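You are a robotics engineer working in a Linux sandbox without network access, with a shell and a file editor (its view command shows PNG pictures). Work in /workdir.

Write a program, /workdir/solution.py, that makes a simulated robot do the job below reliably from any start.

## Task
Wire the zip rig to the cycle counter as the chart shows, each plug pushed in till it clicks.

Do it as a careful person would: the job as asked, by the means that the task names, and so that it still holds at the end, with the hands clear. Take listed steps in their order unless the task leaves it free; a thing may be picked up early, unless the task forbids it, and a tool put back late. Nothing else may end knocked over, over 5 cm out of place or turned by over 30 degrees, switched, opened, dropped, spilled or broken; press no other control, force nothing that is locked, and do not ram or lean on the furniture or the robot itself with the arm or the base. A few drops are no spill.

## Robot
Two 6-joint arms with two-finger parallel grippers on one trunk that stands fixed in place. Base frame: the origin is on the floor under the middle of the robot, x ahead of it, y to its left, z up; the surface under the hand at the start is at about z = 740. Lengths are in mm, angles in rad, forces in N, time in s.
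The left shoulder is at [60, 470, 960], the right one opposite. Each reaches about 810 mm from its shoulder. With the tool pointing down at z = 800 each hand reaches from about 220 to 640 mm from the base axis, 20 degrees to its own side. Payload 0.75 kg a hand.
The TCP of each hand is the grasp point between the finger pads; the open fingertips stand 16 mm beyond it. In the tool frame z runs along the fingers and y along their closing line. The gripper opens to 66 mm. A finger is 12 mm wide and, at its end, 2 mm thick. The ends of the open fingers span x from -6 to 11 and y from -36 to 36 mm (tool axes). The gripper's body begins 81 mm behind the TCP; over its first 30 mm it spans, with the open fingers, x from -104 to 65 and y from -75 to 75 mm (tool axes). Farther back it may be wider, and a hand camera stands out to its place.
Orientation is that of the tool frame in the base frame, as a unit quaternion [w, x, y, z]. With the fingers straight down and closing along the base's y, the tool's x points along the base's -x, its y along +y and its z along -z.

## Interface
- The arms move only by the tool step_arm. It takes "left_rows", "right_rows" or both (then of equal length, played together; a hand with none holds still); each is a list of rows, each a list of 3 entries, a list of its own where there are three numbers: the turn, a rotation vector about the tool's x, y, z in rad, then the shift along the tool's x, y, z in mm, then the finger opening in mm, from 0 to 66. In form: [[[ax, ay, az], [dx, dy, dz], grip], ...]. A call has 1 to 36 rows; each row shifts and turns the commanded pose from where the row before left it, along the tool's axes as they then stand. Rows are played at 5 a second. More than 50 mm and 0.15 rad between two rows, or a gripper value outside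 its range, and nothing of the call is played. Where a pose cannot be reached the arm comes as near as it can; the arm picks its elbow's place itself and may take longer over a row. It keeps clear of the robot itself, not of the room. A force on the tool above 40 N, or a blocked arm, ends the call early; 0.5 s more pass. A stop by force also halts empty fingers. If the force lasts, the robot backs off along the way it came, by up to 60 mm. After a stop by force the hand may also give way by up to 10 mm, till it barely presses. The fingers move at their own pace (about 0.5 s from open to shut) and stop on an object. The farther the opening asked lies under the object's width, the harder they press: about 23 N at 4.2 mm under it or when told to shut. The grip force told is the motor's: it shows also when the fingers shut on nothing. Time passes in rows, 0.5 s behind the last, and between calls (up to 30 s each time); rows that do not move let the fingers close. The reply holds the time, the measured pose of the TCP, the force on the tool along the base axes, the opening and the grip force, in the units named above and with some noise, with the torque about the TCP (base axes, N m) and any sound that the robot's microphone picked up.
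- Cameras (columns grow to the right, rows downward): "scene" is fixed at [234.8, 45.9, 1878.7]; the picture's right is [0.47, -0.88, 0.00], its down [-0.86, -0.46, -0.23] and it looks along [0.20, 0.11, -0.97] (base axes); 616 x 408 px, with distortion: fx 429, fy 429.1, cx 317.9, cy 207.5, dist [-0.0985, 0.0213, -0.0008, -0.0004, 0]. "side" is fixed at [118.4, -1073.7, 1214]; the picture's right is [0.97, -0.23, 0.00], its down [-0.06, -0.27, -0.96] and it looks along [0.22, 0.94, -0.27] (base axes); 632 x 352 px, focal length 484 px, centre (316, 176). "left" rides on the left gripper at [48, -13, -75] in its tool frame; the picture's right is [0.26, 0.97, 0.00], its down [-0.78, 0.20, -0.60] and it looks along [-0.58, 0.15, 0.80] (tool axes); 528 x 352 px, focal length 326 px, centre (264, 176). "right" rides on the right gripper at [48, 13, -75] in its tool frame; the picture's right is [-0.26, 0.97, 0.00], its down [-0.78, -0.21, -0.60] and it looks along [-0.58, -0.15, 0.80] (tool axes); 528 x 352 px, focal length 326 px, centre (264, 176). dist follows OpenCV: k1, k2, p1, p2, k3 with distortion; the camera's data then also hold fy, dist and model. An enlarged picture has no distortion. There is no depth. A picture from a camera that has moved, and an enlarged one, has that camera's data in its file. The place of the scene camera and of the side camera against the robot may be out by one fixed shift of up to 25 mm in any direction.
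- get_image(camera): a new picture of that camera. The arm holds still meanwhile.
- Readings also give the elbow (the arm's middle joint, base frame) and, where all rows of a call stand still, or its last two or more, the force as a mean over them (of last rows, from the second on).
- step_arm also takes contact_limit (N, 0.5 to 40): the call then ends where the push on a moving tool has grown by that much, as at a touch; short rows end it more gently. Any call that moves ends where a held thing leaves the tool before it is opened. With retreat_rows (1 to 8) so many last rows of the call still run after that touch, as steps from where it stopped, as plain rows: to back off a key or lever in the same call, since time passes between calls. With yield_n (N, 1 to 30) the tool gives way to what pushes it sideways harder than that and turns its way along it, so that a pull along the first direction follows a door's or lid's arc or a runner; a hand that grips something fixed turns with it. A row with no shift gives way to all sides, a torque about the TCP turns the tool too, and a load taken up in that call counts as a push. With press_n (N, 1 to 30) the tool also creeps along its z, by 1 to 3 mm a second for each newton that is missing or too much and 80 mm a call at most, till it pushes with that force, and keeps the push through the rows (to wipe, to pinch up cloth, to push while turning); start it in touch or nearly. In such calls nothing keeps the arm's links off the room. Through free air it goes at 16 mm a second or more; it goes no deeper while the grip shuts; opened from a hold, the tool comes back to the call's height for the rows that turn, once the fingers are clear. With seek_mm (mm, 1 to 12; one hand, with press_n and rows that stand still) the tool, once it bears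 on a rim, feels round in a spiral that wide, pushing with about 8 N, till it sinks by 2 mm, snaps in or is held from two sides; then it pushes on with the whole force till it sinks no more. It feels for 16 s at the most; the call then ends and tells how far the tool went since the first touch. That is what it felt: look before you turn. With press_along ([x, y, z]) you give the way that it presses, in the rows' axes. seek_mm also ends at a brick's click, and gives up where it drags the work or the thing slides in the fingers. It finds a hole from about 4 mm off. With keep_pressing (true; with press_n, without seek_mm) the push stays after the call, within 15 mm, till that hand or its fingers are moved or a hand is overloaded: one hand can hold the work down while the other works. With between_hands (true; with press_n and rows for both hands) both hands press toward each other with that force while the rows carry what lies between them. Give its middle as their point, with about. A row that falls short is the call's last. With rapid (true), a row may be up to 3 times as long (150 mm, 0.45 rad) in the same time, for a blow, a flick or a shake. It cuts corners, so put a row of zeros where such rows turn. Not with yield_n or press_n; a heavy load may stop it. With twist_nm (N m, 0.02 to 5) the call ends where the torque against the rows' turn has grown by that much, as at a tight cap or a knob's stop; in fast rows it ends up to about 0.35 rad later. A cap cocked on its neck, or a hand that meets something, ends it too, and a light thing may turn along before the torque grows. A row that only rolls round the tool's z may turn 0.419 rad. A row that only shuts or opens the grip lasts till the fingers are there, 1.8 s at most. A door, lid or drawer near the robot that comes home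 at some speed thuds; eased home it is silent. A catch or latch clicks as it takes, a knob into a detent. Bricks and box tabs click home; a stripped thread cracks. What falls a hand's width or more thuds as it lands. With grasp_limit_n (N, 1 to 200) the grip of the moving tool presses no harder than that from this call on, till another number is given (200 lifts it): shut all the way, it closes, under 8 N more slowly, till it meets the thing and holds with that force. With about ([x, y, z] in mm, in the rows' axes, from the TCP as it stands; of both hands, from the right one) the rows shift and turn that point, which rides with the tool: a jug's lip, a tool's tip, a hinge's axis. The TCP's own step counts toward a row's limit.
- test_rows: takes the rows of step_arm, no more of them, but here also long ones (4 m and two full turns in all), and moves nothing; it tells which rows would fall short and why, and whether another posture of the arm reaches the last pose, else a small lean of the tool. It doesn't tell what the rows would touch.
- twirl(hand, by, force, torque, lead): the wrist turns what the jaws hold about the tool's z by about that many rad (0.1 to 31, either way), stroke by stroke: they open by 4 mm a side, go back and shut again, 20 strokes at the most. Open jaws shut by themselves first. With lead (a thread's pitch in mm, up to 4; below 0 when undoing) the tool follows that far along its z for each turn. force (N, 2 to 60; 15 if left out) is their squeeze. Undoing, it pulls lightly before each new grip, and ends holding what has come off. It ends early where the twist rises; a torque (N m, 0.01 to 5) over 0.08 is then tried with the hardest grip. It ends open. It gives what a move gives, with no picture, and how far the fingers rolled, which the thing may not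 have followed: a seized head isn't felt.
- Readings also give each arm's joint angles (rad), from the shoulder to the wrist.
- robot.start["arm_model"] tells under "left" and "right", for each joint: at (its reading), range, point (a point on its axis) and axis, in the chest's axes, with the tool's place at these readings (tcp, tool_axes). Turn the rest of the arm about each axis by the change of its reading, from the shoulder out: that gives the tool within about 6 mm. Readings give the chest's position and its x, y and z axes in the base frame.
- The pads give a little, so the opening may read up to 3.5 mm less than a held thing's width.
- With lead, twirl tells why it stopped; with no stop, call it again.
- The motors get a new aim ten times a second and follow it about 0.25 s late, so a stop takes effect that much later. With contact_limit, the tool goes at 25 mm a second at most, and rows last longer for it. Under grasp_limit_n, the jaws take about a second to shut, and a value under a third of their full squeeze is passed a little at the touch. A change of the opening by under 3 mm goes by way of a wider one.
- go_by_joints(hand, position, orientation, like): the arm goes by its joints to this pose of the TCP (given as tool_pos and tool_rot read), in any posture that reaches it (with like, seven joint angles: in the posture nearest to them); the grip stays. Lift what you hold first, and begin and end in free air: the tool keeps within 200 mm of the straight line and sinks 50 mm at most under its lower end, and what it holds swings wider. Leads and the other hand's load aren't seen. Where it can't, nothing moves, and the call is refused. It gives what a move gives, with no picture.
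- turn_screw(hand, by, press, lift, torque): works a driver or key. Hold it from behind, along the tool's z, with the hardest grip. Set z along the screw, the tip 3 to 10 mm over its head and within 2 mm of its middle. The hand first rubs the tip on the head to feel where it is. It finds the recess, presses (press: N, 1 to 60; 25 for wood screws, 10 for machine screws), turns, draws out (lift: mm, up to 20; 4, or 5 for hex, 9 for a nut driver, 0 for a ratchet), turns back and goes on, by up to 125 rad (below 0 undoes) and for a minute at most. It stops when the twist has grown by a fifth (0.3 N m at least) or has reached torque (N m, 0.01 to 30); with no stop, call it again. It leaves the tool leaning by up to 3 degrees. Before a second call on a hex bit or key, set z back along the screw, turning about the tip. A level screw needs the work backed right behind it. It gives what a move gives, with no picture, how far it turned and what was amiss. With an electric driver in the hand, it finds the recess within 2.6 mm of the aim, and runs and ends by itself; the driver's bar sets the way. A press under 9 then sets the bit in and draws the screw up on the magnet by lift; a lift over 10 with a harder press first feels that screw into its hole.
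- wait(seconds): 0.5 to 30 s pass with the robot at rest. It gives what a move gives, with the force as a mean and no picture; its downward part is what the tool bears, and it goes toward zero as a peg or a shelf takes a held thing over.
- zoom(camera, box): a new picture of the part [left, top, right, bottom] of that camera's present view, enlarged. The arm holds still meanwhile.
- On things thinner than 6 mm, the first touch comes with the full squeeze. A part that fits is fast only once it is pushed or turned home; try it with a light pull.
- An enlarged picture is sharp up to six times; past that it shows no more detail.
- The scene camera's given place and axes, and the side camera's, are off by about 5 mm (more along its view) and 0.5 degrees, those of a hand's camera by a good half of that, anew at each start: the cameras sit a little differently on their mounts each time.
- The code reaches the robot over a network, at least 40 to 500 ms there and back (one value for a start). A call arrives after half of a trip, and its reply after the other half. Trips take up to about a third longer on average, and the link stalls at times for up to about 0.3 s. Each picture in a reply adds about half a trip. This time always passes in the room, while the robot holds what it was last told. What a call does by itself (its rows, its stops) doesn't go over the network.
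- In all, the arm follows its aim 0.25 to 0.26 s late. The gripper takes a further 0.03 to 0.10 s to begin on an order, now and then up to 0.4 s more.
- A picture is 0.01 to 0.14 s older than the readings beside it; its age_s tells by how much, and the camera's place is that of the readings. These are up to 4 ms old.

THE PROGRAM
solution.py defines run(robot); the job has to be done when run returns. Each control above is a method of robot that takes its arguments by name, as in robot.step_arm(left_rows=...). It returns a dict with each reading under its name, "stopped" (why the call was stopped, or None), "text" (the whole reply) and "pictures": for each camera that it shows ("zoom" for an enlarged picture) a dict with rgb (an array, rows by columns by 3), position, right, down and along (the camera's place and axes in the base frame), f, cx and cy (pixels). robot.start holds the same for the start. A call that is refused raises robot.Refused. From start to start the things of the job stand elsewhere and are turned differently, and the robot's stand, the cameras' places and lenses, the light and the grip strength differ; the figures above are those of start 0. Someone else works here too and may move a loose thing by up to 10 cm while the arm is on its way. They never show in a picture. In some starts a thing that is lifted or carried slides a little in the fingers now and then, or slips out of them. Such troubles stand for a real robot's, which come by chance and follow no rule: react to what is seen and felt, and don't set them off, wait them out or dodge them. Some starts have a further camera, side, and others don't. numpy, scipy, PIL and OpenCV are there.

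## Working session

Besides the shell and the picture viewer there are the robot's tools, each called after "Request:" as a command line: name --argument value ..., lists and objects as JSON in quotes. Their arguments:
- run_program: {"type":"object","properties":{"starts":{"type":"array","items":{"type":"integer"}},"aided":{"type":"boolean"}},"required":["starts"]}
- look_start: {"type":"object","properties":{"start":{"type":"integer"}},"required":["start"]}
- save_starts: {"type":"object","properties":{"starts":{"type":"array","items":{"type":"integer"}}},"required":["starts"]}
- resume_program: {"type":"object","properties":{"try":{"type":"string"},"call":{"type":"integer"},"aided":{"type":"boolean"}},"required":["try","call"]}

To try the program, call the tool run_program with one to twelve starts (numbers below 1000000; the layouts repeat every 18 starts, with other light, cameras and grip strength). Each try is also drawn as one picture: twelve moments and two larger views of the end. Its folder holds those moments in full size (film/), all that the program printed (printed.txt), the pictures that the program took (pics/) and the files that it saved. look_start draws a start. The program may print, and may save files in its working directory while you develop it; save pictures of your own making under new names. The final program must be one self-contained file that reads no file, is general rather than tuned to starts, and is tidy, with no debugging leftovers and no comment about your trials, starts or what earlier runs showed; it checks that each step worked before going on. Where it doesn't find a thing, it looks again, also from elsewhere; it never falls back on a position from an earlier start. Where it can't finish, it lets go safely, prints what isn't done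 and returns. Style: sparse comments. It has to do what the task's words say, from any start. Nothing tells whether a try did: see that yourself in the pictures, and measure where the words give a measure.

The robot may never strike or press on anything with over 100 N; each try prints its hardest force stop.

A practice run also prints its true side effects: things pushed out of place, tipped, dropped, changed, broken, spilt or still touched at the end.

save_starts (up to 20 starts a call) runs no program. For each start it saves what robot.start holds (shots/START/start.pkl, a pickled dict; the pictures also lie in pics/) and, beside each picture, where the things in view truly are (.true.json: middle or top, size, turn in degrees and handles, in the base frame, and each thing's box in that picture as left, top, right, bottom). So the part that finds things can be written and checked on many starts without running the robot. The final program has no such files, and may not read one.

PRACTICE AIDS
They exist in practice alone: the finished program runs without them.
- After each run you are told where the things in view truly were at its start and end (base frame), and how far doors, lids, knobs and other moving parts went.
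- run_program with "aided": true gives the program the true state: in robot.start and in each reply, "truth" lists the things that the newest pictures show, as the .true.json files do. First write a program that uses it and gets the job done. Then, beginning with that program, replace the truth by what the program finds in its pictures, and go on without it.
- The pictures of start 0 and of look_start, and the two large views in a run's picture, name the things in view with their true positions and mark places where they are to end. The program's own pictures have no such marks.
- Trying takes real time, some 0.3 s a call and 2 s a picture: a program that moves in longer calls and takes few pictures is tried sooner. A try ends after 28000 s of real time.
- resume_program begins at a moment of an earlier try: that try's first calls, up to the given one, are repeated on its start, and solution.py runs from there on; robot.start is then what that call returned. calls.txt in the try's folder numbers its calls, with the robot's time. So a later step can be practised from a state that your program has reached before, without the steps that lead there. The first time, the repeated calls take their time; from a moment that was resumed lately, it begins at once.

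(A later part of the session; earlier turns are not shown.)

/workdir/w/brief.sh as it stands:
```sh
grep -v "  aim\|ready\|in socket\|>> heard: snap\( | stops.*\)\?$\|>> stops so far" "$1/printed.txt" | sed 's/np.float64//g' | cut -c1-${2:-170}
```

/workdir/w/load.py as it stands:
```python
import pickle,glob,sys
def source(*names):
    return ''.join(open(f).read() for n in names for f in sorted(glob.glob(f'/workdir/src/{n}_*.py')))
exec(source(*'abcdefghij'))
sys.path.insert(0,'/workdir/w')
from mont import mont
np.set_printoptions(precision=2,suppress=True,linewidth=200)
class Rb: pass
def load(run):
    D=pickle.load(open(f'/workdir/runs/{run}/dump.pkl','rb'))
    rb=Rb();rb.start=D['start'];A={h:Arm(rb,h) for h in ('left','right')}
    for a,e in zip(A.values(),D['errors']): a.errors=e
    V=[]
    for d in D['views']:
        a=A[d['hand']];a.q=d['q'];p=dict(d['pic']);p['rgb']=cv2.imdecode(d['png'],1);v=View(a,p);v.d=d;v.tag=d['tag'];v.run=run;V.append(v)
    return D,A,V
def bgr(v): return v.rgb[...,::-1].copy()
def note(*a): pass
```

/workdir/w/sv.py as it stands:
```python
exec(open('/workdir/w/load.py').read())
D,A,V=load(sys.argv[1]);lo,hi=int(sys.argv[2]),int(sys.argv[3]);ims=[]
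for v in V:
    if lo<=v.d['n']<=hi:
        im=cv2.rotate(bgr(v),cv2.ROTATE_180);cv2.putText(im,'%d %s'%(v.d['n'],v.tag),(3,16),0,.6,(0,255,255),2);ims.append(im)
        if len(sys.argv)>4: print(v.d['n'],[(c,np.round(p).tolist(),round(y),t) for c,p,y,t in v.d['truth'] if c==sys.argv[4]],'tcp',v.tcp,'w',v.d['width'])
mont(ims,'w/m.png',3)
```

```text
[517]    in socket white [(np.float64(0.84), np.float64(29.4), np.float64(0.4), np.float64(0.4)), (np.float64(0.86), np.float64(29.0), np.float64(0.7), np.float64(0.4)), (np.float64(0.76), np.float64(28.6), np.float64(1.2), np.float64(0.7))]
[517]    in socket red [(np.float64(1.0), np.float64(29.4), np.float64(0.1), np.float64(2.7)), (np.float64(1.0), np.float64(28.3), np.float64(0.4), np.float64(1.0)), (np.float64(1.0), np.float64(27.8), np.float64(0.8), np.float64(1.2))]
[517]    in socket orange [(np.float64(1.0), np.float64(29.3), np.float64(0.5), np.float64(0.8)), (np.float64(0.99), np.float64(28.8), np.float64(1.0), np.float64(0.4)), (np.float64(0.96), np.float64(28.4), np.float64(1.2), np.float64(1.2))]
[517]    in socket green [(np.float64(1.0), np.float64(30.3), np.float64(0.2), np.float64(0.6)), (np.float64(1.0), np.float64(29.9), np.float64(0.5), np.float64(0.9)), (np.float64(1.0), np.float64(29.5), np.float64(0.9), np.float64(0.6))]
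All ten plugs are home.
seated [True, True, True, True, True, True, True, True, True, True] cpu 20.4435007

start 15: the program ran to its end; ended at 839 s after 582 calls; force stops 0; side effects: none; picture: runs/025_start15/film.png
truly, at the start (base frame, mm): red lead middle [353.0, -43.0, 744.0]; red plug middle [334.0, 286.0, 747.0], turned -1.0 degrees; red plug middle [380.0, -371.0, 747.0], turned 174.0 degrees; yellow lead middle [244.0, -52.0, 743.0]; yellow plug middle [213.0, 279.0, 747.0], turned 6.0 degrees; yellow plug middle [277.0, -383.0, 747.0], turned -174.0 degrees; green lead middle [493.0, 191.0, 743.0]; green plug middle [494.0, 524.0, 747.0], turned 0.0 degrees; green plug middle [490.0, -142.0, 747.0], turned 180.0 degrees; white lead middle [284.0, 51.0, 744.0]; white plug middle [301.0, 378.0, 747.0], turned 6.0 degrees; white plug middle [208.0, -270.0, 747.0], turned 172.0 degrees; orange lead middle [388.0, 30.0, 743.0]; orange plug middle [442.0, 358.0, 747.0], turned -9.0 degrees; orange plug middle [341.0, -298.0, 747.0], turned 178.0 degrees
truly, at the end (base frame, mm): red lead middle [370.0, 122.0, 756.0]; red plug middle [517.0, 325.0, 780.0], turned -90.0 degrees; red plug middle [517.0, -75.0, 780.0], turned -90.0 degrees; yellow lead middle [349.0, 150.0, 757.0]; yellow plug middle [517.0, 280.0, 780.0], turned -90.0 degrees; yellow plug middle [517.0, 15.0, 780.0], turned -91.0 degrees; green lead middle [372.0, 41.0, 755.0]; green plug middle [517.0, 235.0, 780.0], turned -90.0 degrees; green plug middle [517.0, -165.0, 780.0], turned -91.0 degrees; white lead middle [345.0, 80.0, 757.0]; white plug middle [517.0, 190.0, 780.0], turned -90.0 degrees; white plug middle [517.0, -30.0, 780.0], turned -90.0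 degrees; orange lead middle [354.0, 26.0, 755.0]; orange plug middle [517.0, 145.0, 780.0], turned -90.0 degrees; orange plug middle [517.0, -120.0, 780.0], turned -90.0 degrees
cket red [(np.float64(1.0), np.float64(29.6), np.float64(0.1), np.float64(0.5)), (np.float64(1.0), np.float64(29.4), np.float64(0.3), np.float64(0.5)), (np.float64(1.0), np.float64(29.0), np.float64(0.6), np.float64(0.6))]
[574]    in socket yellow [(np.float64(1.0), np.float64(28.8), np.float64(0.3), np.float64(0.4)), (np.float64(1.0), np.float64(28.3), np.float64(0.7), np.float64(0.5)), (np.float64(1.0), np.float64(28.0), np.float64(1.0), np.float64(0.5))]
[574]    in socket green [(np.float64(0.97), np.float64(28.9), np.float64(0.9), np.float64(0.7)), (np.float64(0.99), np.float64(29.2), np.float64(0.5), np.float64(0.4)), (np.float64(0.99), np.float64(28.8), np.float64(0.8), np.float64(0.1))]
[574]    in socket white [(np.float64(0.93), np.float64(28.7), np.float64(0.5), np.float64(0.7)), (np.float64(0.96), np.float64(28.4), np.float64(0.8), np.float64(0.4)), (np.float64(0.96), np.float64(27.9), np.float64(1.1), np.float64(0.3))]
[574]    in socket orange [(np.float64(1.0), np.float64(28.7), np.float64(0.5), np.float64(0.7)), (np.float64(1.0), np.float64(28.5), np.float64(0.8), np.float64(0.6)), (np.float64(1.0), np.float64(28.2), np.float64(1.1), np.float64(0.1))]
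[580]    in socket yellow [(np.float64(0.95), np.float64(29.5), np.float64(0.2), np.float64(0.6)), (np.float64(0.98), np.float64(29.1), np.float64(0.3), np.float64(1.0)), (np.float64(0.99), np.float64(28.7), np.float64(0.7), np.float64(1.4))]
[580]    in socket white [(np.float64(0.85), np.float64(29.3), np.float64(0.5), np.float64(0.5)), (np.float64(0.85), np.float64(28.8), np.float64(0.8), np.float64(0.2)), (np.float64(0.79), np.float64(29.2), np.float64(1.4), np.float64(1.3))]
[580]    in socket red [(np.float64(1.0), np.float64(29.1), np.float64(0.9), np.float64(0.8)), (np.float64(1.0), np.float64(29.1), np.float64(0.7), np.float64(0.5)), (np.float64(1.0), np.float64(28.7), np.float64(1.0), np.float64(0.5))]
[580]    in socket orange [(np.float64(0.99), np.float64(29.2), np.float64(0.5), np.float64(0.1)), (np.float64(0.99), np.float64(28.8), np.float64(0.9), np.float64(0.2)), (np.float64(0.93), np.float64(28.2), np.float64(1.3), np.float64(1.4))]
[580]    in socket green [(np.float64(1.0), np.float64(30.0), np.float64(0.3), np.float64(0.9)), (np.float64(1.0), np.float64(29.7), np.float64(0.3), np.float64(0.9)), (np.float64(1.0), np.float64(29.1), np.float64(0.7), np.float64(0.6))]
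All ten plugs are home.
seated [True, True, True, True, True, True, True, True, True, True] cpu 22.988909075
```

```bash
cd /workdir; sh w/brief.sh runs/025_start2 150 | grep -A200 "== 1 yellow" | head -50; echo; sh w/brief.sh runs/025_start7 150 | grep -v "^\[[0-9]*\] \(gap\|width\|roll\|down\)" | head -90
```

```text
[337] == 1 yellow [229.4 483.9 746.7] 91 [521.5 375.3 780. ]
[344] grip left 32 [ 0. 18.] False 13.6 clutter 0
yellow plug: there is no place to lay the plug
[349] == 3 orange [ 281.5 -237.8  746.7] -101 [517.2 -24.5 780. ]
[357] grip right 0 [30.  0.] True 1.71 clutter 0
[358] pre 0.99 [ 277.9 -243.8  745.4] [-2.8 -4.4 -1.3] -0.29
[360] gap 34.08
[361] down [ 0.5 -0.7 -1.4] [0.2 1.9 3.3]
[362] width 13.0
[363] roll 0 1.71
[366] hold 0.99 [ 3.4  0.  -2.5] [ 1.  -0.1 -0.1] ring [-0.  -1.9 -1. ]
[387] == 1 white [ 249.3 -229.6  746.7] -93 [518.   65.5 780. ]
[394] grip right 0 [30. -8.] True 4.63 clutter 0
[395] pre 0.75 [ 248.  -211.3  746.2] [-2.1 -3.4 -0.6] -1.01
[397] gap 6.93
[398] down [ 0.4  0.8 -2.7] [1.1 5.5 6.8]
[399] width 12.9
[400] roll 30 2.68
[403] hold 0.8 [ 4.6  0.5 -3.9] [ 0.2 -0.1  0.1] ring [-0.  -2.   0.8]
[427] == 1 yellow [229.8 482.9 746.8] 91 [521.5 375.3 780. ]
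[436] grip left 32 [15. 18.] False 17.6 clutter 0
yellow plug: there is no place to lay the plug
[441] == 1 yellow [229.9 481.4 746.7] 91 [521.5 375.3 780. ]
[447] grip left 32 [ 0. 24.] False 20.8 clutter 0
yellow plug: there is no place to lay the plug
[452] == 1 yellow [229.8 481.2 746.8] 91 [521.5 375.3 780. ]
[458] grip left 32 [15. 24.] False 24.8 clutter 0
yellow plug: there is no place to lay the plug
[496] == 1 yellow [228.3 482.4 746.6] 93 [521.5 375.3 780. ]
[504] grip left -29 [ 0. 30.] False 26.8 clutter 0.07
yellow plug: there is no place to lay the plug
[509] == 1 yellow [229.6 481.4 746.8] 92 [521.5 375.3 780. ]
[515] grip left 32 [ 0. 18.] False 28.6 clutter 0
yellow plug: there is no place to lay the plug
[520] == 0 yellow [ 238.6 -163.9  746.7] -89 [518.4 110.5 780. ]
[530] grip left 0 [ 30. -15.] True 4.32 clutter 0
[531] pre 0.92 [ 239.7 -164.7  745.7] [ 1.7 -1.  -1.1] -0.03
[534] gap 15.64
[535] down [-1.3  1.1  0.4] [-8.3 18.9  4.1]
[536] width 13.1
[537] roll 0 1.34
[540] hold 0.89 [-2.1 -0.4  0.1] [-1.9  2.1 -0.9] ring [ 0.   0.1 -0.1]
[564] == 1 yellow [229.9 481.1 746.8] 91 [521.5 375.3 780. ]
[571] grip left 0 [-10.  15.] False 11.67 clutter 0
yellow plug: there is no place to lay the plug
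[608] == 1 yellow [229.9 506.3 746.8] 75 [521.5 375.3 780. ]
[616] grip left 0 [-10.  18.] False 21.45 clutter 0.04
yellow plug: there is no place to lay the plug
[621] == 1 yellow [230.2 506.2 746.7] 75 [521.5 375.3 780. ]
[627] grip left 0 [180. -18.] False 31.55 clutter 0.08

[37] sightings left 3 8
[64] sightings right 1 8
[67] chart right 0 20 True ['red', 'yellow', 'green', 'white', 'orange', 'yellow', 'white', 'red', 'orange', 'green']
[99] [('white', array([ 348.7, -218.2,  746.9]), -86, (1.0)), ('yellow', array([ 248.4, -232.7,  746.8]), -84, (0.99)), ('red', array([ 466.8, -131.8,
[99] == 4 orange [483.6 333.7 746.6] 80 [513.3 149.9 780. ]
[105] grip left 0 [ 30. -15.] True 4.21 clutter 0
[106] pre 1.0 [483.3 335.2 747. ] [-1.4  1.9  0.4] -0.11
[113] hold 0.82 [3.3 1.2 0.9] [-0.3 -0.6  0.5] ring [-0.   0.5 -0.7]
[136] == 0 red [412.  510.  746.7] 95 [511.9 329.9 780. ]
[143] grip left 0 [22.  0.] True 0.98 clutter 0
[144] pre 0.93 [409.4 515.  745. ] [-1.6  3.4 -1.6] 0.98
[151] hold 0.93 [ 0.6  1.4 -1.6] [ 1.  -0.7  0.9] ring [-0.   1.5 -0.9]
[178] == 3 orange [ 529.7 -304.3  746.8] -80 [ 516.2 -115.3  780. ]
[187] grip right 0 [22.  8.] True 3.26 clutter 0
[188] pre 1.0 [ 530.7 -302.5  748.3] [0.  1.4 1.6] -0.81
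[195] hold 0.88 [ 3.2 -0.1 -3.1] [-2.6 -0.8 -0.3] ring [-0.   0.4 -0.6]
[217] == 4 green [ 474.  -348.5  746.8] -79 [ 516.6 -160.3  780. ]
[224] grip right 0 [30.  0.] True 1.14 clutter 0
[225] pre 0.92 [ 473.9 -348.7  745.7] [ 0.2 -0.2 -1.1] -0.59
[232] hold 0.94 [ 0.9  0.4 -0.5] [-0.3 -0.7 -0.8] ring [-0.   0.5 -0.5]
[256] == 2 red [ 466.8 -131.8  746.8] -88 [515.8 -70.3 780. ]
[263] grip right -29 [ 0. 12.] False 42.83 clutter 0.2
[265] pre 0.82 [ 464.2 -144.5  747.4] [-0.2 -0.2  0.8] -0.75
red plug: stopped in row 6 (right hand): the force on the tool passed its limit at 40 N (the readings are from after the stop); the commanded pose is 
[278] == 2 green [358.1 286.7 746.8] 101 [512.6 239.9 780. ]
[287] grip left 0 [30.  0.] True 0.88 clutter 0
[288] pre 0.84 [319.2 278.6 746.2] [-2.4  3.1 -0.6] -0.42
[296] hold 0.8 [ 1.7  1.2 -2.9] [-0.6 -0.2  0.5] ring [-0.   0.6 -0.3]
[320] == 3 white [309.6 424.8 746.8] 88 [513.  194.9 780. ]
[327] grip left 0 [30.  0.] True 1.04 clutter 0
[328] pre 0.86 [308.  427.4 747.1] [-1.   1.6  0.4] 0.45
[335] hold 0.8 [0.6 1.1 0.1] [ 0.2 -0.1  0.7] ring [-0.   0.9 -0.4]
[356] == 1 yellow [192.1 410.9 746.9] 95 [512.2 284.9 780. ]
[363] grip left -29 [15. 18.] False 14.6 clutter 0
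[365] pre 0.71 [188.6 412.4 745.2] [-3.6  3.3 -1.8] 1.68
[370] spot [285.  409.1 747. ] 75.0
[375] laid [ 0.7 -0.4  1.6] 4.8 [0.4 1.4 3.4]
[377] == 1 yellow [285.  409.1 747. ] 75 [512.2 284.9 780. ]
[384] grip left 0 [30.  0.] True 0.73 clutter 0
[385] pre 1.0 [286.7 408.6 747. ] [-1.2  1.7  0.4] 0.38
[392] hold 0.85 [-0.8  1.3  0.3] [ 0.2 -1.  -0.4] ring [-0.   0.8  0.1]
[413] == 0 yellow [ 248.4 -232.7  746.8] -84 [514.9  19.7 780. ]
[424] grip left 0 [ 38. -15.] True 4.84 clutter 0
[425] pre 0.93 [ 242.9 -211.1  747.5] [-0.6 -0.8  0.7] -1.14
[434] hold 0.82 [ 1.3  1.7 -2.2] [1.2 1.1 0.4] ring [-0.   1.4 -0.5]
[455] == 1 white [ 332.8 -197.8  746.7] -44 [515.3 -25.3 780. ]
[464] grip right 0 [30.  0.] True 1.64 clutter 0
[465] pre 0.75 [ 331.9 -197.8  747. ] [-0.7  0.4  0.3] -0.38
[472] hold 0.7 [0.6 0.3 0.1] [-1.2 -0.8 -1.7] ring [-0.   0.6 -0.2]
[535] == 2 red [505.8 340.4 747. ] 1 [515.8 -70.3 780. ]
red plug: no hand gets to it
[541] == 2 red [508.7 332.9 747.3] 0 [515.8 -70.3 780. ]
red plug: no hand gets to it
[547] == 2 red [509.5 334.2 747.2] 0 [515.8 -70.3 780. ]
red plug: no hand gets to it
[585] == 2 red [509.3 334.  747.3] 0 [515.8 -70.3 780. ]
red plug: no hand gets to it
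[593] == 2 red [508.7 333.4 747.3] 0 [515.8 -70.3 780. ]
red plug: no hand gets to it
[599] == 2 red [509.2 333.7 747.2] 1 [515.8 -70.3 780. ]
red plug: no hand gets to it
[637] == 2 red [509.2 333.9 747.3] 0 [515.8 -70.3 780. ]
red plug: no hand gets to it
[645] == 2 red [509.  333.9 747.2] 1 [515.8 -70.3 780. ]
red plug: no hand gets to it
[651] == 2 red [508.1 333.7 747.3] 0 [515.8 -70.3 780. ]
red plug: no hand gets to it
seated [True, True, True, True, True, True, True, False, True, True] cpu 34.046391321
```

```bash
cd /workdir && sh w/brief.sh runs/025_start12 170 | grep -v "^\[[0-9]*\] \(gap\|width\|roll\)" | head -150; python3 w/sv.py 025_start7 256 280 red
```

```text
[44] sightings left 3 9
[71] sightings right 0 8
[74] chart right 0 20 True ['red', 'yellow', 'green', 'white', 'orange', 'yellow', 'white', 'red', 'orange', 'green']
[106] [('yellow', array([ 257.2, -153.1,  746.7]), -95, (1.0)), ('white', array([ 379.2, -187.8,  746.8]), -100, (1.0)), ('orange', array([ 414. , -272.4,  746.8]), -103,
[106] == 4 orange [447.8 374.  746.8] 87 [523.5 143.  780. ]
[112] grip left 0 [38.  0.] True 1.39 clutter 0
[113] pre 1.0 [447.9 374.5 746.3] [-0.8  0.4 -0.6] 1.09
[115] down [ 1.3  0.1 -1. ] [ 2.7 -3.   7.4]
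[116] back 25
[121] hold 0.87 [ 2.4  0.6 -0.7] [-0.1 -0.5  1.5] ring [-0.  -0.4 -0.5]
[143] == 3 white [399.9 458.8 746.8] 92 [523.6 188.  780. ]
[150] grip left 0 [30.  0.] True 1.06 clutter 0
[151] pre 0.95 [399.1 458.5 747.2] [-0.5 -0.5  0.3] 0.13
[153] down [0.9 0.  0.1] [ 2.8 -4.3  4.7]
[158] hold 0.79 [ 1.2  0.7 -0.9] [ 0.3 -0.8 -0.1] ring [ 0.   0.2 -0.9]
[183] == 4 green [ 509.4 -317.6  746.8] -80 [ 523.7 -167.3  780. ]
[192] grip right 0 [30.  0.] True 1.14 clutter 0
[193] pre 0.9 [ 509.5 -316.3  747. ] [-0.5 -1.3  0. ] -0.02
[195] down [ 0.5 -0.   1.1] [-0.6 -0.1  3.3]
[200] hold 0.97 [1.2 0.5 0.8] [ 0.3 -0.2 -1.4] ring [ 0.  -0.4 -0. ]
[226] == 2 red [ 462.2 -367.1  746.8] -88 [523.9 -77.3 780. ]
[233] grip right 0 [30.  0.] True 1.46 clutter 0
[234] pre 0.99 [ 461.6 -369.6  746.3] [-1.1 -2.2 -0.3] -0.49
[237] down [ 0.7  0.8 -0.2] [1.4 1.  2.5]
[242] hold 0.8 [ 2.2  0.  -1.4] [-0.1 -0.4 -0.6] ring [ 0.  -0.6 -0.3]
[270] == 3 orange [ 398.3 -274.   746.9] -97 [ 523.8 -122.3  780. ]
[277] grip right 0 [30.  0.] True 1.3 clutter 0
[278] pre 1.0 [ 394.4 -283.5  747.7] [-0.8 -0.6  1. ] -0.46
[281] down [-0.8 -0.8 -1. ] [1.2 1.9 3.5]
[286] hold 0.94 [ 2.2  0.4 -1.1] [ 0.3 -0.9 -0.5] ring [ 0.  -0.4 -0.2]
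[309] == 1 white [ 374.3 -242.7  746.8] -119 [523.9 -32.3 780. ]
[316] grip right 0 [30.  0.] True 1.63 clutter 0
[317] pre 0.86 [ 372.9 -243.4  747.5] [-1.2 -0.6  0.6] 0.11
[319] down [ 0.2 -0.9 -0.6] [0.3 1.9 2.9]
[324] hold 0.88 [ 1.7  0.9 -0.3] [ 0.2  0.2 -0.4] ring [ 0.  -0.6 -0.9]
[348] == 1 yellow [318.6 492.2 746.8] 85 [523.8 278.  780. ]
[358] grip left 0 [30.  0.] True 0.74 clutter 0
[359] pre 0.97 [317.5 492.2 746.4] [-1.3 -0.  -0.4] 1.37
[361] down [-0.3  0.9  0.4] [-2.2 -2.5  9.2]
[366] hold 0.84 [ 0.6  0.7 -1.5] [ 0.3 -1.3  0.6] ring [ 0.   0.1 -0.6]
[391] == 2 green [311.6 287.  747.2] 128 [523.7 233.  780. ]
[399] grip left 0 [30. -8.] True 2.5 clutter 0
[400] pre 1.0 [291.5 273.3 748.7] [-3.6  1.   1.7] -1.03
[402] down [-0.6 -0.3  0.1] [ 1.9 -1.2  2.9]
[408] hold 0.81 [-2.2  0.3  2.2] [-0.3 10.5  0.2] ring [ 0.  -0.1 -0.6]
green plug: it sits badly in the fingers
[412] laid [ 0.5 -0.3  1.4] 12.8 [-2.9  2.9  7.1]
   [417] >> heard: thud
[419] == 0 red [325.6 254.1 746.7] 24 [523.9 323.  780. ]
[425] grip left 0 [22.  0.] True 1.0 clutter 0
[426] pre 1.0 [326.4 254.2 745.9] [ 0.9  0.1 -0.8] -0.11
[428] down [-1.  -0.9 -0. ] [-4.1  3.5  4.8]
[433] hold 0.93 [-2.3  0.8 -1.1] [0.4 1.6 0.6] ring [ 0.   0.4 -1.2]
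red plug: it isn't home
[528] == 0 yellow [521.5 277.5 747.1] 3 [524.   12.7 780. ]
yellow plug: no hand gets to it
[534] == 0 red [511.  332.3 747.1] 0 [523.9 323.  780. ]
[540] grip left 0 [22.  8.] True 10.32 clutter 0.03
[541] pre 0.44 [524.8 336.4 749.7] [13.9  4.2  2.6] 3.67
red plug: it isn't where it was seen
[546] == 0 yellow [521.5 277.2 747.2] 2 [524.   12.7 780. ]
yellow plug: no hand gets to it
[552] == 2 green [284.  324.5 746.9] -158 [523.7 233.  780. ]
[555] == 2 green [485.1 340.3 747.3] -179 [523.7 233.  780. ]
[561] grip left 32 [0. 0.] False 10.0 clutter 0
[563] pre 0.91 [473.8 337.1 750.8] [-5.1 -3.   3.5] 353.67
[566] down [ 0.7 -0.4  0.3] [0.7 1.  4.3]
[568] spot [411.  370.1 747. ] -75.0
[573] laid [-0.3  0.1  3.4] 4.7 [-2.3 -3.6  8.8]
[575] == 2 green [411.  370.1 747. ] -75 [523.7 233.  780. ]
[582] grip left 0 [22.  0.] True 4.26 clutter 0
[583] pre 0.68 [408.  348.3 746. ] [-1.5  0.7 -1. ] -1.39
[585] down [ 0.2 -0.2  0.4] [ 2.5 -2.7  5.2]
[590] hold 0.7 [-1.1 -0.  -0.8] [1.4 1.4 1.5] ring [ 0.  -0.1 -0.9]
green plug: it isn't home
[651] == 0 yellow [520.  288.2 747.4] -1 [524.   12.7 780. ]
yellow plug: no hand gets to it
[659] == 0 red [515.6 334.  747. ] 3 [523.9 323.  780. ]
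[665] grip left 0 [30.  8.] True 8.84 clutter 0
[666] pre 0.21 [515.4 335.9 747.9] [4.7 9.5 0.7] -0.34
red plug: it isn't where it was seen
[671] == 2 green [506.  245.2 747.1] 28 [523.7 233.  780. ]
[677] grip left 0 [38.  0.] True 7.69 clutter 0
[678] pre 0.71 [496.4 238.  746.5] [-6.4 -4.5 -0.6] 9.62
green plug: stopped in row 5 (left hand): the force on the tool passed its limit at 40 N (the readings are from after the stop); the commanded pose is now the measured on
[690] == 0 red [512.  334.4 747.2] 0 [523.9 323.  780. ]
[696] grip left -29 [15.  0.] False 11.0 clutter 0
[698] pre 0.39 [529.8 326.  750.6] [17.9 -0.3  3.3] -6.6
red plug: it isn't where it was seen
[735] == 0 yellow [519.8 277.2 747.4] 0 [524.   12.7 780. ]
yellow plug: no hand gets to it
[775] == 0 yellow [519.6 283.8 747.4] -2 [524.   12.7 780. ]
yellow plug: no hand gets to it
[783] == 2 green [506.7 245.3 747.1] 33 [523.7 233.  780. ]
[789] grip left -29 [15.  0.] False 25.7 clutter 0.1
[791] pre 0.7 [497.1 237.8 745.9] [-7.6 -6.  -1.1] 11.46
[795] down [  0.7  -3.  -10.9] [-14.9   8.9  17.8]
green plug: the fingers didn't get down beside it
[800] == 0 red [512.9 335.6 747.2] 1 [523.9 323.  780. ]
[806] grip left 0 [30.  8.] True 14.84 clutter 0
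[807] pre 0.3 [510.8 334.8 747.1] [-1.2  8.4 -0.3] -2.04
red plug: it isn't where it was seen
[812] == 2 green [497.2 238.3 747. ] -134 [523.7 233.  780. ]
[818] grip left -29 [ 15. -12.] False 29.39 clutter 0.09
[820] pre 0.57 [505.4 244.9 748.1] [0.7 0.2 1.1] -3.71
[823] down [-1.5 -3.4 -2.5] [-2.8  1.7  5.1]
green plug: the fingers didn't close on it alone
[862] == 0 yellow [516.7 286.4 747.4] 0 [524.   12.7 780. ]
yellow plug: no hand gets to it
[870] == 0 red [516.4 333.5 747.4] 0 [523.9 323.  780. ]
[876] grip left 0 [22.  0.] True 16.0 clutter 0
[877] pre 0.35 [527.9 330.4 751.6] [16.4  3.8  4.3] 3.27
red plug: it isn't where it was seen
[882] == 2 green [503.5 241.6 746.8] -118 [523.7 233.  780. ]
green plug: no hand gets to it
[888] == 0 red [513.4 336.  747.2] 0 [523.9 323.  780. ]
[894] grip left -29 [ 15. -12.] False 16.4 clutter 0
[896] pre 0.16 [515.3 327.  747.7] [4.1 0.4 0.3] -6.24
red plug: it isn't where it was seen
[933] == 0 yellow [520.  275.4 747.3] 0 [524.   12.7 780. ]
yellow plug: no hand gets to it
[973] == 0 yellow [520.5 284.2 747.4] -1 [524.   12.7 780. ]
yellow plug: no hand gets to it
[981] == 2 green [503.5 241.3 746.9] -118 [523.7 233.  780. ]
green plug: no hand gets to it
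[987] == 0 red [513.3 335.8 747.2] 1 [523.9 323.  780. ]
[993] grip left -29 [15.  0.] False 20.0 clutter 0
[995] pre 0.49 [529.9 327.2 750. ] [18.6  1.5  2.7] -3.0
red plug: it isn't where it was seen
[1000] == 2 green [503.4 241.6 746.8] -118 [523.7 233.  780. ]
green plug: no hand gets to it
[1006] == 0 red [512.9 335.7 747.2] 2 [523.9 323.  780. ]
[1012] grip left -29 [ 15. -18.] False 23.6 clutter 0
[1014] pre 0.12 [521.6 319.3 748.5] [ 9.3 -6.5  1.1] -13.77
red plug: it isn't where it was seen
[1019] == 0 red [517.  324.6 747.4] -1 [523.9 323.  780. ]
[1025] grip left 0 [22.  8.] True 20.6 clutter 0
[1026] pre 0.23 [510.1 337.2 746.6] [-0.5  9.9 -0.6] 1.04
red plug: it isn't where it was seen
[1031] == 0 yellow [520.5 277.8 747.4] 1 [524.   12.7 780. ]
yellow plug: no hand gets to it
[1037] == 0 yellow [513.4 281.8 747.4] 0 [524.   12.7 780. ]
yellow plug: no hand gets to it
seated [False, True, False, True, True, False, True, True, True, True] cpu 58.767732374
260 [('red', [517.0, 325.0, 780.0], 1, 90), ('red', [469.0, -159.0, 747.0], -93, 90)] tcp [ 415.87 -111.96  940.43] w 65.7
265 [('red', [517.0, 325.0, 780.0], 1, 90), ('red', [469.0, -159.0, 747.0], -93, 90)] tcp [ 453.99 -114.37  792.71] w 23.0
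278 [('red', [517.0, 325.0, 780.0], 0, 90), ('red', [469.0, -160.0, 747.0], -94, 90)] tcp [ 336.93 -102.83  984.79] w 65.7
```

View /workdir/w/m.png

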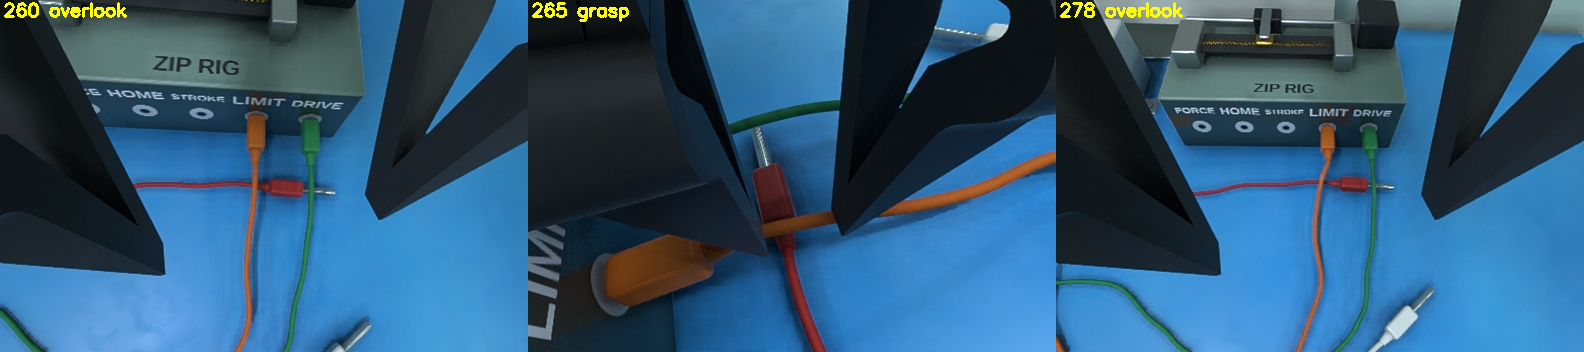

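```bash
cd /workdir && sed 's/np.float64//g' runs/025_start12/printed.txt | awk '/^\[391\]/{f=1} /^\[528\]/{f=0} f' | cut -c1-150 | sed 's/F \[/F[/' | head -110; python3 w/sv.py 025_start12 391 500 green
```

```text
[391] == 2 green [311.6 287.  747.2] 128 [523.7 233.  780. ]
[399] grip left 0 [30. -8.] True 2.5 clutter 0
[400] pre 1.0 [291.5 273.3 748.7] [-3.6  1.   1.7] -1.03
[401] gap 68.07
[402] down [-0.6 -0.3  0.1] [ 1.9 -1.2  2.9]
[403] width 12.9
[404] roll 0 0.9
[408] hold 0.81 [-2.2  0.3  2.2] [-0.3 10.5  0.2] ring [ 0.  -0.1 -0.6]
green plug: it sits badly in the fingers
[412] laid [ 0.5 -0.3  1.4] 12.8 [-2.9  2.9  7.1]
   [417] >> heard: thud
[419] == 0 red [325.6 254.1 746.7] 24 [523.9 323.  780. ]
[425] grip left 0 [22.  0.] True 1.0 clutter 0
[426] pre 1.0 [326.4 254.2 745.9] [ 0.9  0.1 -0.8] -0.11
[427] gap 44.76
[428] down [-1.  -0.9 -0. ] [-4.1  3.5  4.8]
[429] width 12.7
[430] roll 0 0.73
[433] hold 0.93 [-2.3  0.8 -1.1] [0.4 1.6 0.6] ring [ 0.   0.4 -1.2]
[438]   ready [0.8 0.4 0.1] [-6.8  2.7  3.2] [ 0.4  0.4  2.  -0.5  0.3  0.9]
[439]   aim 5.0 f 0 -> 2.3 off [-0.   0.5 -1.2] [ 0.   0.  -0.5] F[-8.   3.7  3.2] w 12.6
[440]   aim 5.3 f 0 -> 4.3 off [-0.   0.7 -0.7] [-0.2 -0.  -0.1] F[-8.2  3.1  1.7] w 12.6
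[441]   aim 7.3 f 2 -> 6.8 off [ 0.   0.4 -0.5] [0.1 0.1 0. ] F[-9.2  2.   1.6] w 12.6
[442]   aim 9.8 f 2 -> 9.2 off [ 0.   0.9 -0.6] [0.1 0.1 0.1] F[-9.7  2.5  1.6] w 12.6
[443]   aim 12.2 f 2 -> 10.5 off [-0.   1.  -0.7] [ 0.4 -0.1 -0. ] F[-7.   2.1  2.1] w 12.6
[444]   aim 13.5 f 4 -> 12.5 off [-0.   0.7 -0.8] [ 0.1 -0.1  0.2] F[-9.6  1.7  1.6] w 12.6
[445]   aim 15.5 f 6 -> 14.4 off [-0.   0.9 -0.8] [ 0.2 -0.2 -0.4] F[-9.7  2.   0.4] w 12.6
[446]   aim 17.4 f 8 -> 17.0 off [ 0.   0.8 -0.5] [ 0.   0.  -0.2] F[-16.5   4.3  -0.3] w 12.6
[447]   aim 20.0 f 8 -> 18.3 off [ 0.   1.2 -0.8] [ 0.1  0.2 -0.2] F[-17.1   4.    1. ] w 12.6
[448]   aim 21.3 f 10 -> 19.3 off [-0.   1.1 -0.7] [ 0.3 -0.  -0.1] F[-18.4   4.8   4.2] w 12.6
[449]   aim 22.3 f 12 -> 21.0 off [-0.   1.  -0.7] [ 0.1 -0.1 -0.2] F[-15.9   0.    0.5] w 12.6
[450]   aim 24.0 f 14 -> 23.2 off [-0.   1.1 -0.7] [-0.  -0.1 -0.5] F[-22.6   3.7  -0.4] w 12.6
[451]   aim 26.2 f 14 -> 25.4 off [-0.   1.1 -0.8] [ 0.1 -0.  -0.4] F[-25.3   5.1   0. ] w 12.6
[452]   aim 28.4 f 14 -> 25.9 off [ 0.   0.9 -0.7] [ 0.1  0.1 -0.1] F[-25.1   5.3   0.7] w 12.6
[453]   aim 28.9 f 16 -> 26.3 off [ 0.   0.9 -0.6] [ 0.3  0.  -0.1] F[-28.2   6.8   2.1] w 12.6
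[454]   aim 29.3 f 18 -> 26.8 off [-0.   0.8 -0.8] [ 0.3 -0.  -0. ] F[-29.2   5.4   1.7] w 12.6
[455]   aim 29.8 f 20 -> 27.2 off [-0.   0.7 -0.8] [ 0.3 -0.1 -0. ] F[-31.5   4.7   2.9] w 12.6
[456]   aim 30.2 f 20 -> 27.4 off [-0.   0.7 -0.8] [ 0.3 -0.1 -0. ] F[-33.6   6.1   3.1] w 12.6
[457]   aim 27.4 f 0 -> 26.1 off [ 0.1 -0.2 -0.5] [-0.8  0.6  1.6] F[ 3.5  0.5 -6.8] w 12.6
[458]    in socket red [((0.88), (25.4), (0.1), (1.2)), ((0.93), (25.5), (0.1), (1.2)), ((0.93), (25.4), (0.0), (1.3))]
[461]    in socket red [((0.95), (25.8), (0.5), (0.6)), ((0.96), (25.7), (0.4), (0.7)), ((0.99), (24.9), (0.2), (0.6))]
[466] width 12.9
[467]   aim 24.4 f 0 -> 24.5 off [ 0.   0.3 -0.9] [-0.1  0.   0.1] F[-6.9  1.9  6.7] w 12.9
[468]   aim 27.5 f 0 -> 24.4 off [ 0.1  0.3 -0.9] [-0.1  0.3  0.1] F[-13.5   3.7   5. ] w 12.9
[469]   aim 27.4 f 2 -> 24.4 off [ 0.1  0.2 -0.9] [ 0.1  0.5 -0. ] F[-15.6   3.9   7.3] w 12.9
[470]   aim 27.4 f 4 -> 25.1 off [ 0.   0.1 -1.5] [ 0.3  0.2 -0.1] F[-13.4   0.   10. ] w 12.9
[471]   aim 28.1 f 6 -> 25.1 off [ 0.1  0.2 -1.6] [ 0.4  0.3 -0.3] F[-13.1   0.6   5.1] w 12.9
[472]   aim 28.1 f 8 -> 25.3 off [ 0.   0.3 -1.8] [ 0.5  0.1 -0.5] F[-17.5   1.4   5.6] w 12.9
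[473]   aim 28.3 f 10 -> 25.6 off [-0.   0.2 -1.7] [ 0.1 -0.2 -0.3] F[-10.2  -2.4   3. ] w 12.9
[474]   aim 28.6 f 12 -> 25.8 off [-0.   0.4 -1.7] [ 0.  -0.1 -0.6] F[-17.5   0.3   2.5] w 12.9
[475]   aim 28.8 f 14 -> 25.8 off [ 0.   0.5 -1.7] [ 0.   0.2 -0.8] F[-17.9   1.1   1.5] w 12.9
[476]   aim 28.8 f 16 -> 26.1 off [-0.  -0.1 -1.7] [-0.1 -0.2 -0.3] F[-18.3  -1.2   3.4] w 12.9
[477]   aim 29.1 f 18 -> 26.2 off [ 0.   0.1 -1.8] [ 0.1  0.  -0.5] F[-21.7   0.4   1.2] w 12.9
[478]   aim 29.2 f 20 -> 26.2 off [ 0.1  0.2 -1.5] [ 0.3  0.2 -0.6] F[-20.8   0.6   0.1] w 12.9
[479]   aim 26.2 f 0 -> 24.1 off [ 0.1 -0.6 -0.5] [-0.5  0.5  1.4] F[ 11.   -3.8 -13.8] w 12.9
[482]    in socket red [((0.99), (25.4), (0.3), (0.5)), ((0.99), (25.1), (0.4), (0.7)), ((1.0), (24.9), (0.5), (0.7))]
[487] width 12.8
[488]   aim 25.4 f 0 -> 25.5 off [ 0.  -0.2  1.3] [0.3 0.1 0.3] F[-10.3   4.    7.2] w 12.8
[489]   aim 28.5 f 0 -> 25.6 off [ 0.  -0.1  0.5] [0.3 0.2 0.4] F[-17.6   5.   10.6] w 12.8
[490]   aim 28.6 f 2 -> 26.2 off [ 0.  -0.4  0.3] [0.4 0.1 0.2] F[-16.2   1.9  12.2] w 12.8
[491]   aim 29.2 f 4 -> 26.7 off [ 0.  -0.3 -0.1] [ 0.3  0.1 -0.1] F[-19.2   0.8  16. ] w 12.8
[492]   aim 29.7 f 6 -> 26.7 off [ 0.  -0.2 -0.4] [ 0.3  0.1 -0.5] F[-20.8   0.5  15.3] w 12.8
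[493]   aim 29.7 f 8 -> 26.8 off [ 0.  -0.1 -0.6] [ 0.3  0.1 -0.8] F[-24.7   2.5  13.9] w 12.8
[494]   aim 29.8 f 10 -> 27.1 off [-0.1 -0.2 -0.8] [ 0.2 -0.3 -0.4] F[-22.5  -0.6  15.7] w 12.8
[495]   aim 30.1 f 12 -> 27.2 off [-0.  -0.  -0.8] [-0.  -0.1 -0.6] F[-26.3   2.5  11.8] w 12.8
[496]   aim 30.2 f 14 -> 27.2 off [ 0.   0.  -0.7] [-0.1  0.1 -0.8] F[-27.4   2.5   9.6] w 12.8
[497]   aim 30.2 f 16 -> 27.6 off [-0.  -0.1 -0.5] [ 0.1 -0.1 -0.4] F[-27.4   1.3  11.1] w 12.8
[498]   aim 30.6 f 18 -> 28.1 off [-0.  -0.1 -0.4] [ 0.1 -0.2 -0.3] F[-28.3   0.1  12.5] w 12.8
[499]   aim 30.1 f 20 -> 28.1 off [-0.   0.2 -0.4] [ 0.2 -0.1 -0.6] F[-29.7   0.8   9.3] w 12.8
[500]   aim 28.1 f 0 -> 27.4 off [ 0.1 -0.5  0.3] [-0.7  0.3  1. ] F[-0.8 -1.3 -2.6] w 12.8
[503]    in socket red [((0.99), (25.9), (0.3), (0.4)), ((0.97), (25.4), (0.4), (0.4)), ((0.97), (25.3), (0.5), (0.4))]
[507] width 13.0
[508]   aim 25.6 f 0 -> 25.7 off [-0.  -0.4  0.4] [-0.6 -0.1  0.8] F[-6.5  1.3  6.8] w 13.0
[509]   aim 28.7 f 0 -> 25.7 off [ 0.  -0.3  0.1] [-0.3  0.1  0.7] F[-15.1   5.6   9. ] w 13.0
[510]   aim 28.7 f 2 -> 25.9 off [ 0.1 -0.2  0. ] [-0.1  0.3  0.4] F[-17.2   3.2  11.6] w 13.0
[511]   aim 28.9 f 4 -> 26.0 off [ 0.  -0.3 -0.3] [0.3 0.1 0. ] F[-15.6   1.8  11.4] w 12.9
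[512]   aim 29.0 f 6 -> 25.9 off [ 0.  -0.1 -0.5] [ 0.4  0.1 -0.1] F[-18.4   0.6  10.3] w 12.9
[513]   aim 28.9 f 8 -> 26.0 off [ 0.  -0.  -0.7] [ 0.3  0.2 -0.6] F[-18.3   0.5   8.9] w 12.9
[514]   aim 29.0 f 10 -> 26.1 off [ 0.   0.  -0.9] [ 0.3  0.  -0.7] F[-20.   -1.   10.1] w 12.9
[515]   aim 29.1 f 12 -> 26.2 off [-0.   0.1 -0.9] [ 0.1 -0.1 -0.4] F[-19.   -0.6   8.9] w 12.9
[516]   aim 29.2 f 14 -> 26.3 off [-0.   0.2 -1. ] [-0.  -0.1 -0.6] F[-23.4   1.2   7.5] w 12.9
[517]   aim 29.3 f 16 -> 26.9 off [-0.  -0.1 -1.1] [-0.1 -0.2 -0.3] F[-24.2   0.1  11.4] w 12.9
[518]   aim 29.9 f 18 -> 27.0 off [-0.   0.1 -1.1] [ 0.1 -0.  -0.7] F[-28.2   1.7   7.6] w 12.9
[519]   aim 30.0 f 20 -> 27.3 off [-0.  -0.1 -0.9] [ 0.  -0.1 -0.2] F[-25.8  -0.4   9.9] w 12.9
[520]   aim 27.3 f 0 -> 25.7 off [ 0.1 -0.8 -0.1] [-0.7  0.3  1.2] F[ 2.6 -2.  -4.6] w 12.9
[523]    in socket red [((0.88), (25.3), (0.3), (0.5)), ((0.92), (25.0), (0.2), (0.5)), ((0.92), (24.6), (0.4), (0.7))]
red plug: it isn't home
395 [('green', [285.0, 279.0, 750.0], 145, 79), ('green', [517.0, -165.0, 780.0], 0, 90)] tcp [ 257.74  261.81 1002.44] w 65.9
400 [('green', [285.0, 279.0, 750.0], 145, 79), ('green', [517.0, -165.0, 780.0], 0, 90)] tcp [310.25 252.55 792.49] w 23.1
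408 [('green', [460.0, 239.0, 779.0], 0, 79), ('green', [517.0, -165.0, 780.0], 0, 90)] tcp [447.94 236.62 790.98] w 12.8
419 [('green', [273.0, 322.0, 747.0], -158, 90), ('green', [517.0, -165.0, 780.0], 0, 90)] tcp [ 355.19  210.93 1001.27] w 66.4
422 [('green', [273.0, 322.0, 747.0], -158, 90), ('green', [517.0, -165.0, 780.0], 0, 90)] tcp [270.87 228.7  999.46] w 66.4
426 [('green', [273.0, 322.0, 747.0], -158, 90), ('green', [517.0, -165.0, 780.0], 0, 90)] tcp [308.68 247.96 791.95] w 22.7
433 [('green', [426.0, 316.0, 757.0], -164, 64), ('green', [517.0, -165.0, 780.0], 0, 90)] tcp [453.65 323.23 796.46] w 12.7
458 [('green', [465.0, 334.0, 755.0], 173, 69), ('green', [517.0, -165.0, 780.0], 0, 90)] tcp [503.43 322.59 791.19] w 12.6
461 [('green', [465.0, 335.0, 755.0], 172, 68), ('green', [517.0, -165.0, 780.0], 0, 90)] tcp [487.57 314.   830.63] w 19.9
482 [('green', [465.0, 338.0, 755.0], 170, 68), ('green', [517.0, -165.0, 780.0], 0, 90)] tcp [478.88 323.35 832.27] w 19.8
```

View /workdir/w/m.png

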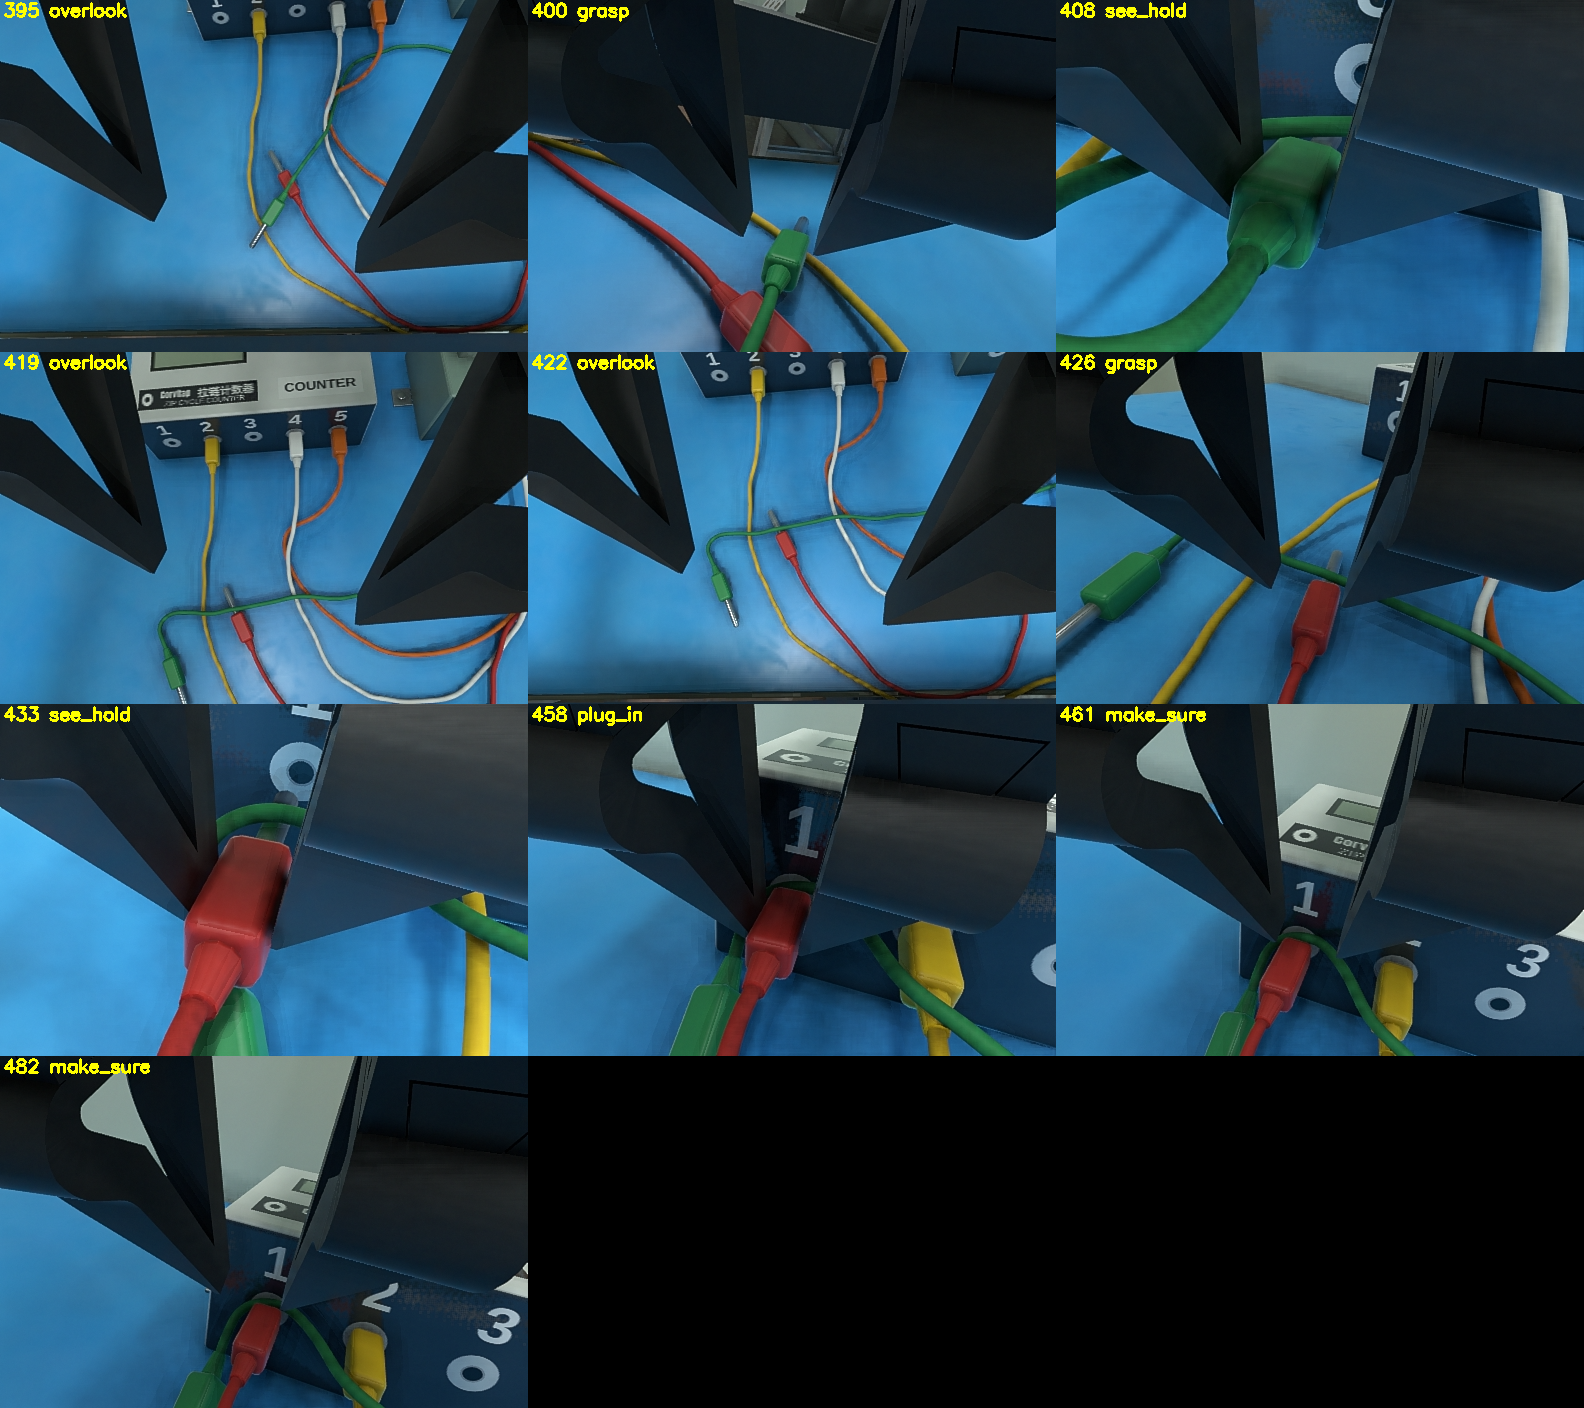

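```bash
cd /workdir && sed 's/np.float64//g' runs/025_start12/printed.txt | awk '/^\[575\]/{f=1} /^\[651\]/{f=0} f' | cut -c1-110 | grep -v "aim.* f [0-9] \|aim.* f 1[0-6]"; python3 w/sv.py 025_start12 555 655 green | cut -c1-70
```

```text
[575] == 2 green [411.  370.1 747. ] -75 [523.7 233.  780. ]
[582] grip left 0 [22.  0.] True 4.26 clutter 0
[583] pre 0.68 [408.  348.3 746. ] [-1.5  0.7 -1. ] -1.39
[584] gap 170.58
[585] down [ 0.2 -0.2  0.4] [ 2.5 -2.7  5.2]
[586] width 12.8
[587] roll 0 0.99
[590] hold 0.7 [-1.1 -0.  -0.8] [1.4 1.4 1.5] ring [ 0.  -0.1 -0.9]
[594]   ready [ 1.1  0.6 -0.4] [1.2 1.6 3.4] [ 0.6  0.5  1.9 -0.5  0.4  1.1]
[607]   aim 22.7 f 18 -> 19.7 off [ 0.   1.8 -2.8] [ 0.5  0.2 -0.2] F [-27.9   3.3   5.8] w 12.7
[608]   aim 22.7 f 20 -> 20.0 off [ 0.   1.8 -3.1] [ 0.6  0.1 -0.4] F [-29.3   3.9   4.3] w 12.7
[610]    in socket green [((0.64), (17.3), (2.9), (1.5)), ((0.76), (15.9), (3.3), (3.8)), ((0.74), (15.4), (3.
[613]    in socket green [((0.18), (17.1), (3.2), (1.2)), ((0.19), (21.4), (4.4), (1.5)), ((0.19), (16.9), (4.
green plug: it isn't home
555 [('green', [465.0, 340.0, 755.0], 170, 68), ('green', [517.0, -165
558 [('green', [465.0, 340.0, 755.0], 170, 68), ('green', [517.0, -165
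563 [('green', [465.0, 340.0, 755.0], 170, 68), ('green', [517.0, -165
579 [('green', [413.0, 340.0, 748.0], -60, 90), ('green', [517.0, -165
583 [('green', [413.0, 340.0, 748.0], -60, 90), ('green', [517.0, -165
590 [('green', [442.0, 237.0, 779.0], -164, 90), ('green', [517.0, -16
610 [('green', [485.0, 232.0, 777.0], 11, 89), ('green', [517.0, -165.
613 [('green', [486.0, 232.0, 747.0], -117, 90), ('green', [517.0, -16
618 [('green', [486.0, 232.0, 747.0], -117, 90), ('green', [517.0, -16
621 [('green', [486.0, 232.0, 747.0], -117, 90), ('green', [517.0, -16
624 [('green', [486.0, 232.0, 747.0], -117, 90), ('green', [517.0, -16
627 [('green', [486.0, 232.0, 747.0], -117, 90), ('green', [517.0, -16
630 [('green', [486.0, 232.0, 747.0], -117, 90), ('green', [517.0, -16
633 [('green', [486.0, 232.0, 747.0], -117, 90), ('green', [517.0, -16
639 [('green', [486.0, 232.0, 747.0], -117, 90), ('green', [517.0, -16
642 [('green', [486.0, 232.0, 747.0], -117, 90), ('green', [517.0, -16
645 [('green', [486.0, 232.0, 747.0], -117, 90), ('green', [517.0, -16
648 [('green', [486.0, 232.0, 747.0], -117, 90), ('green', [517.0, -16
651 [('green', [486.0, 232.0, 747.0], -117, 90), ('green', [517.0, -16
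```

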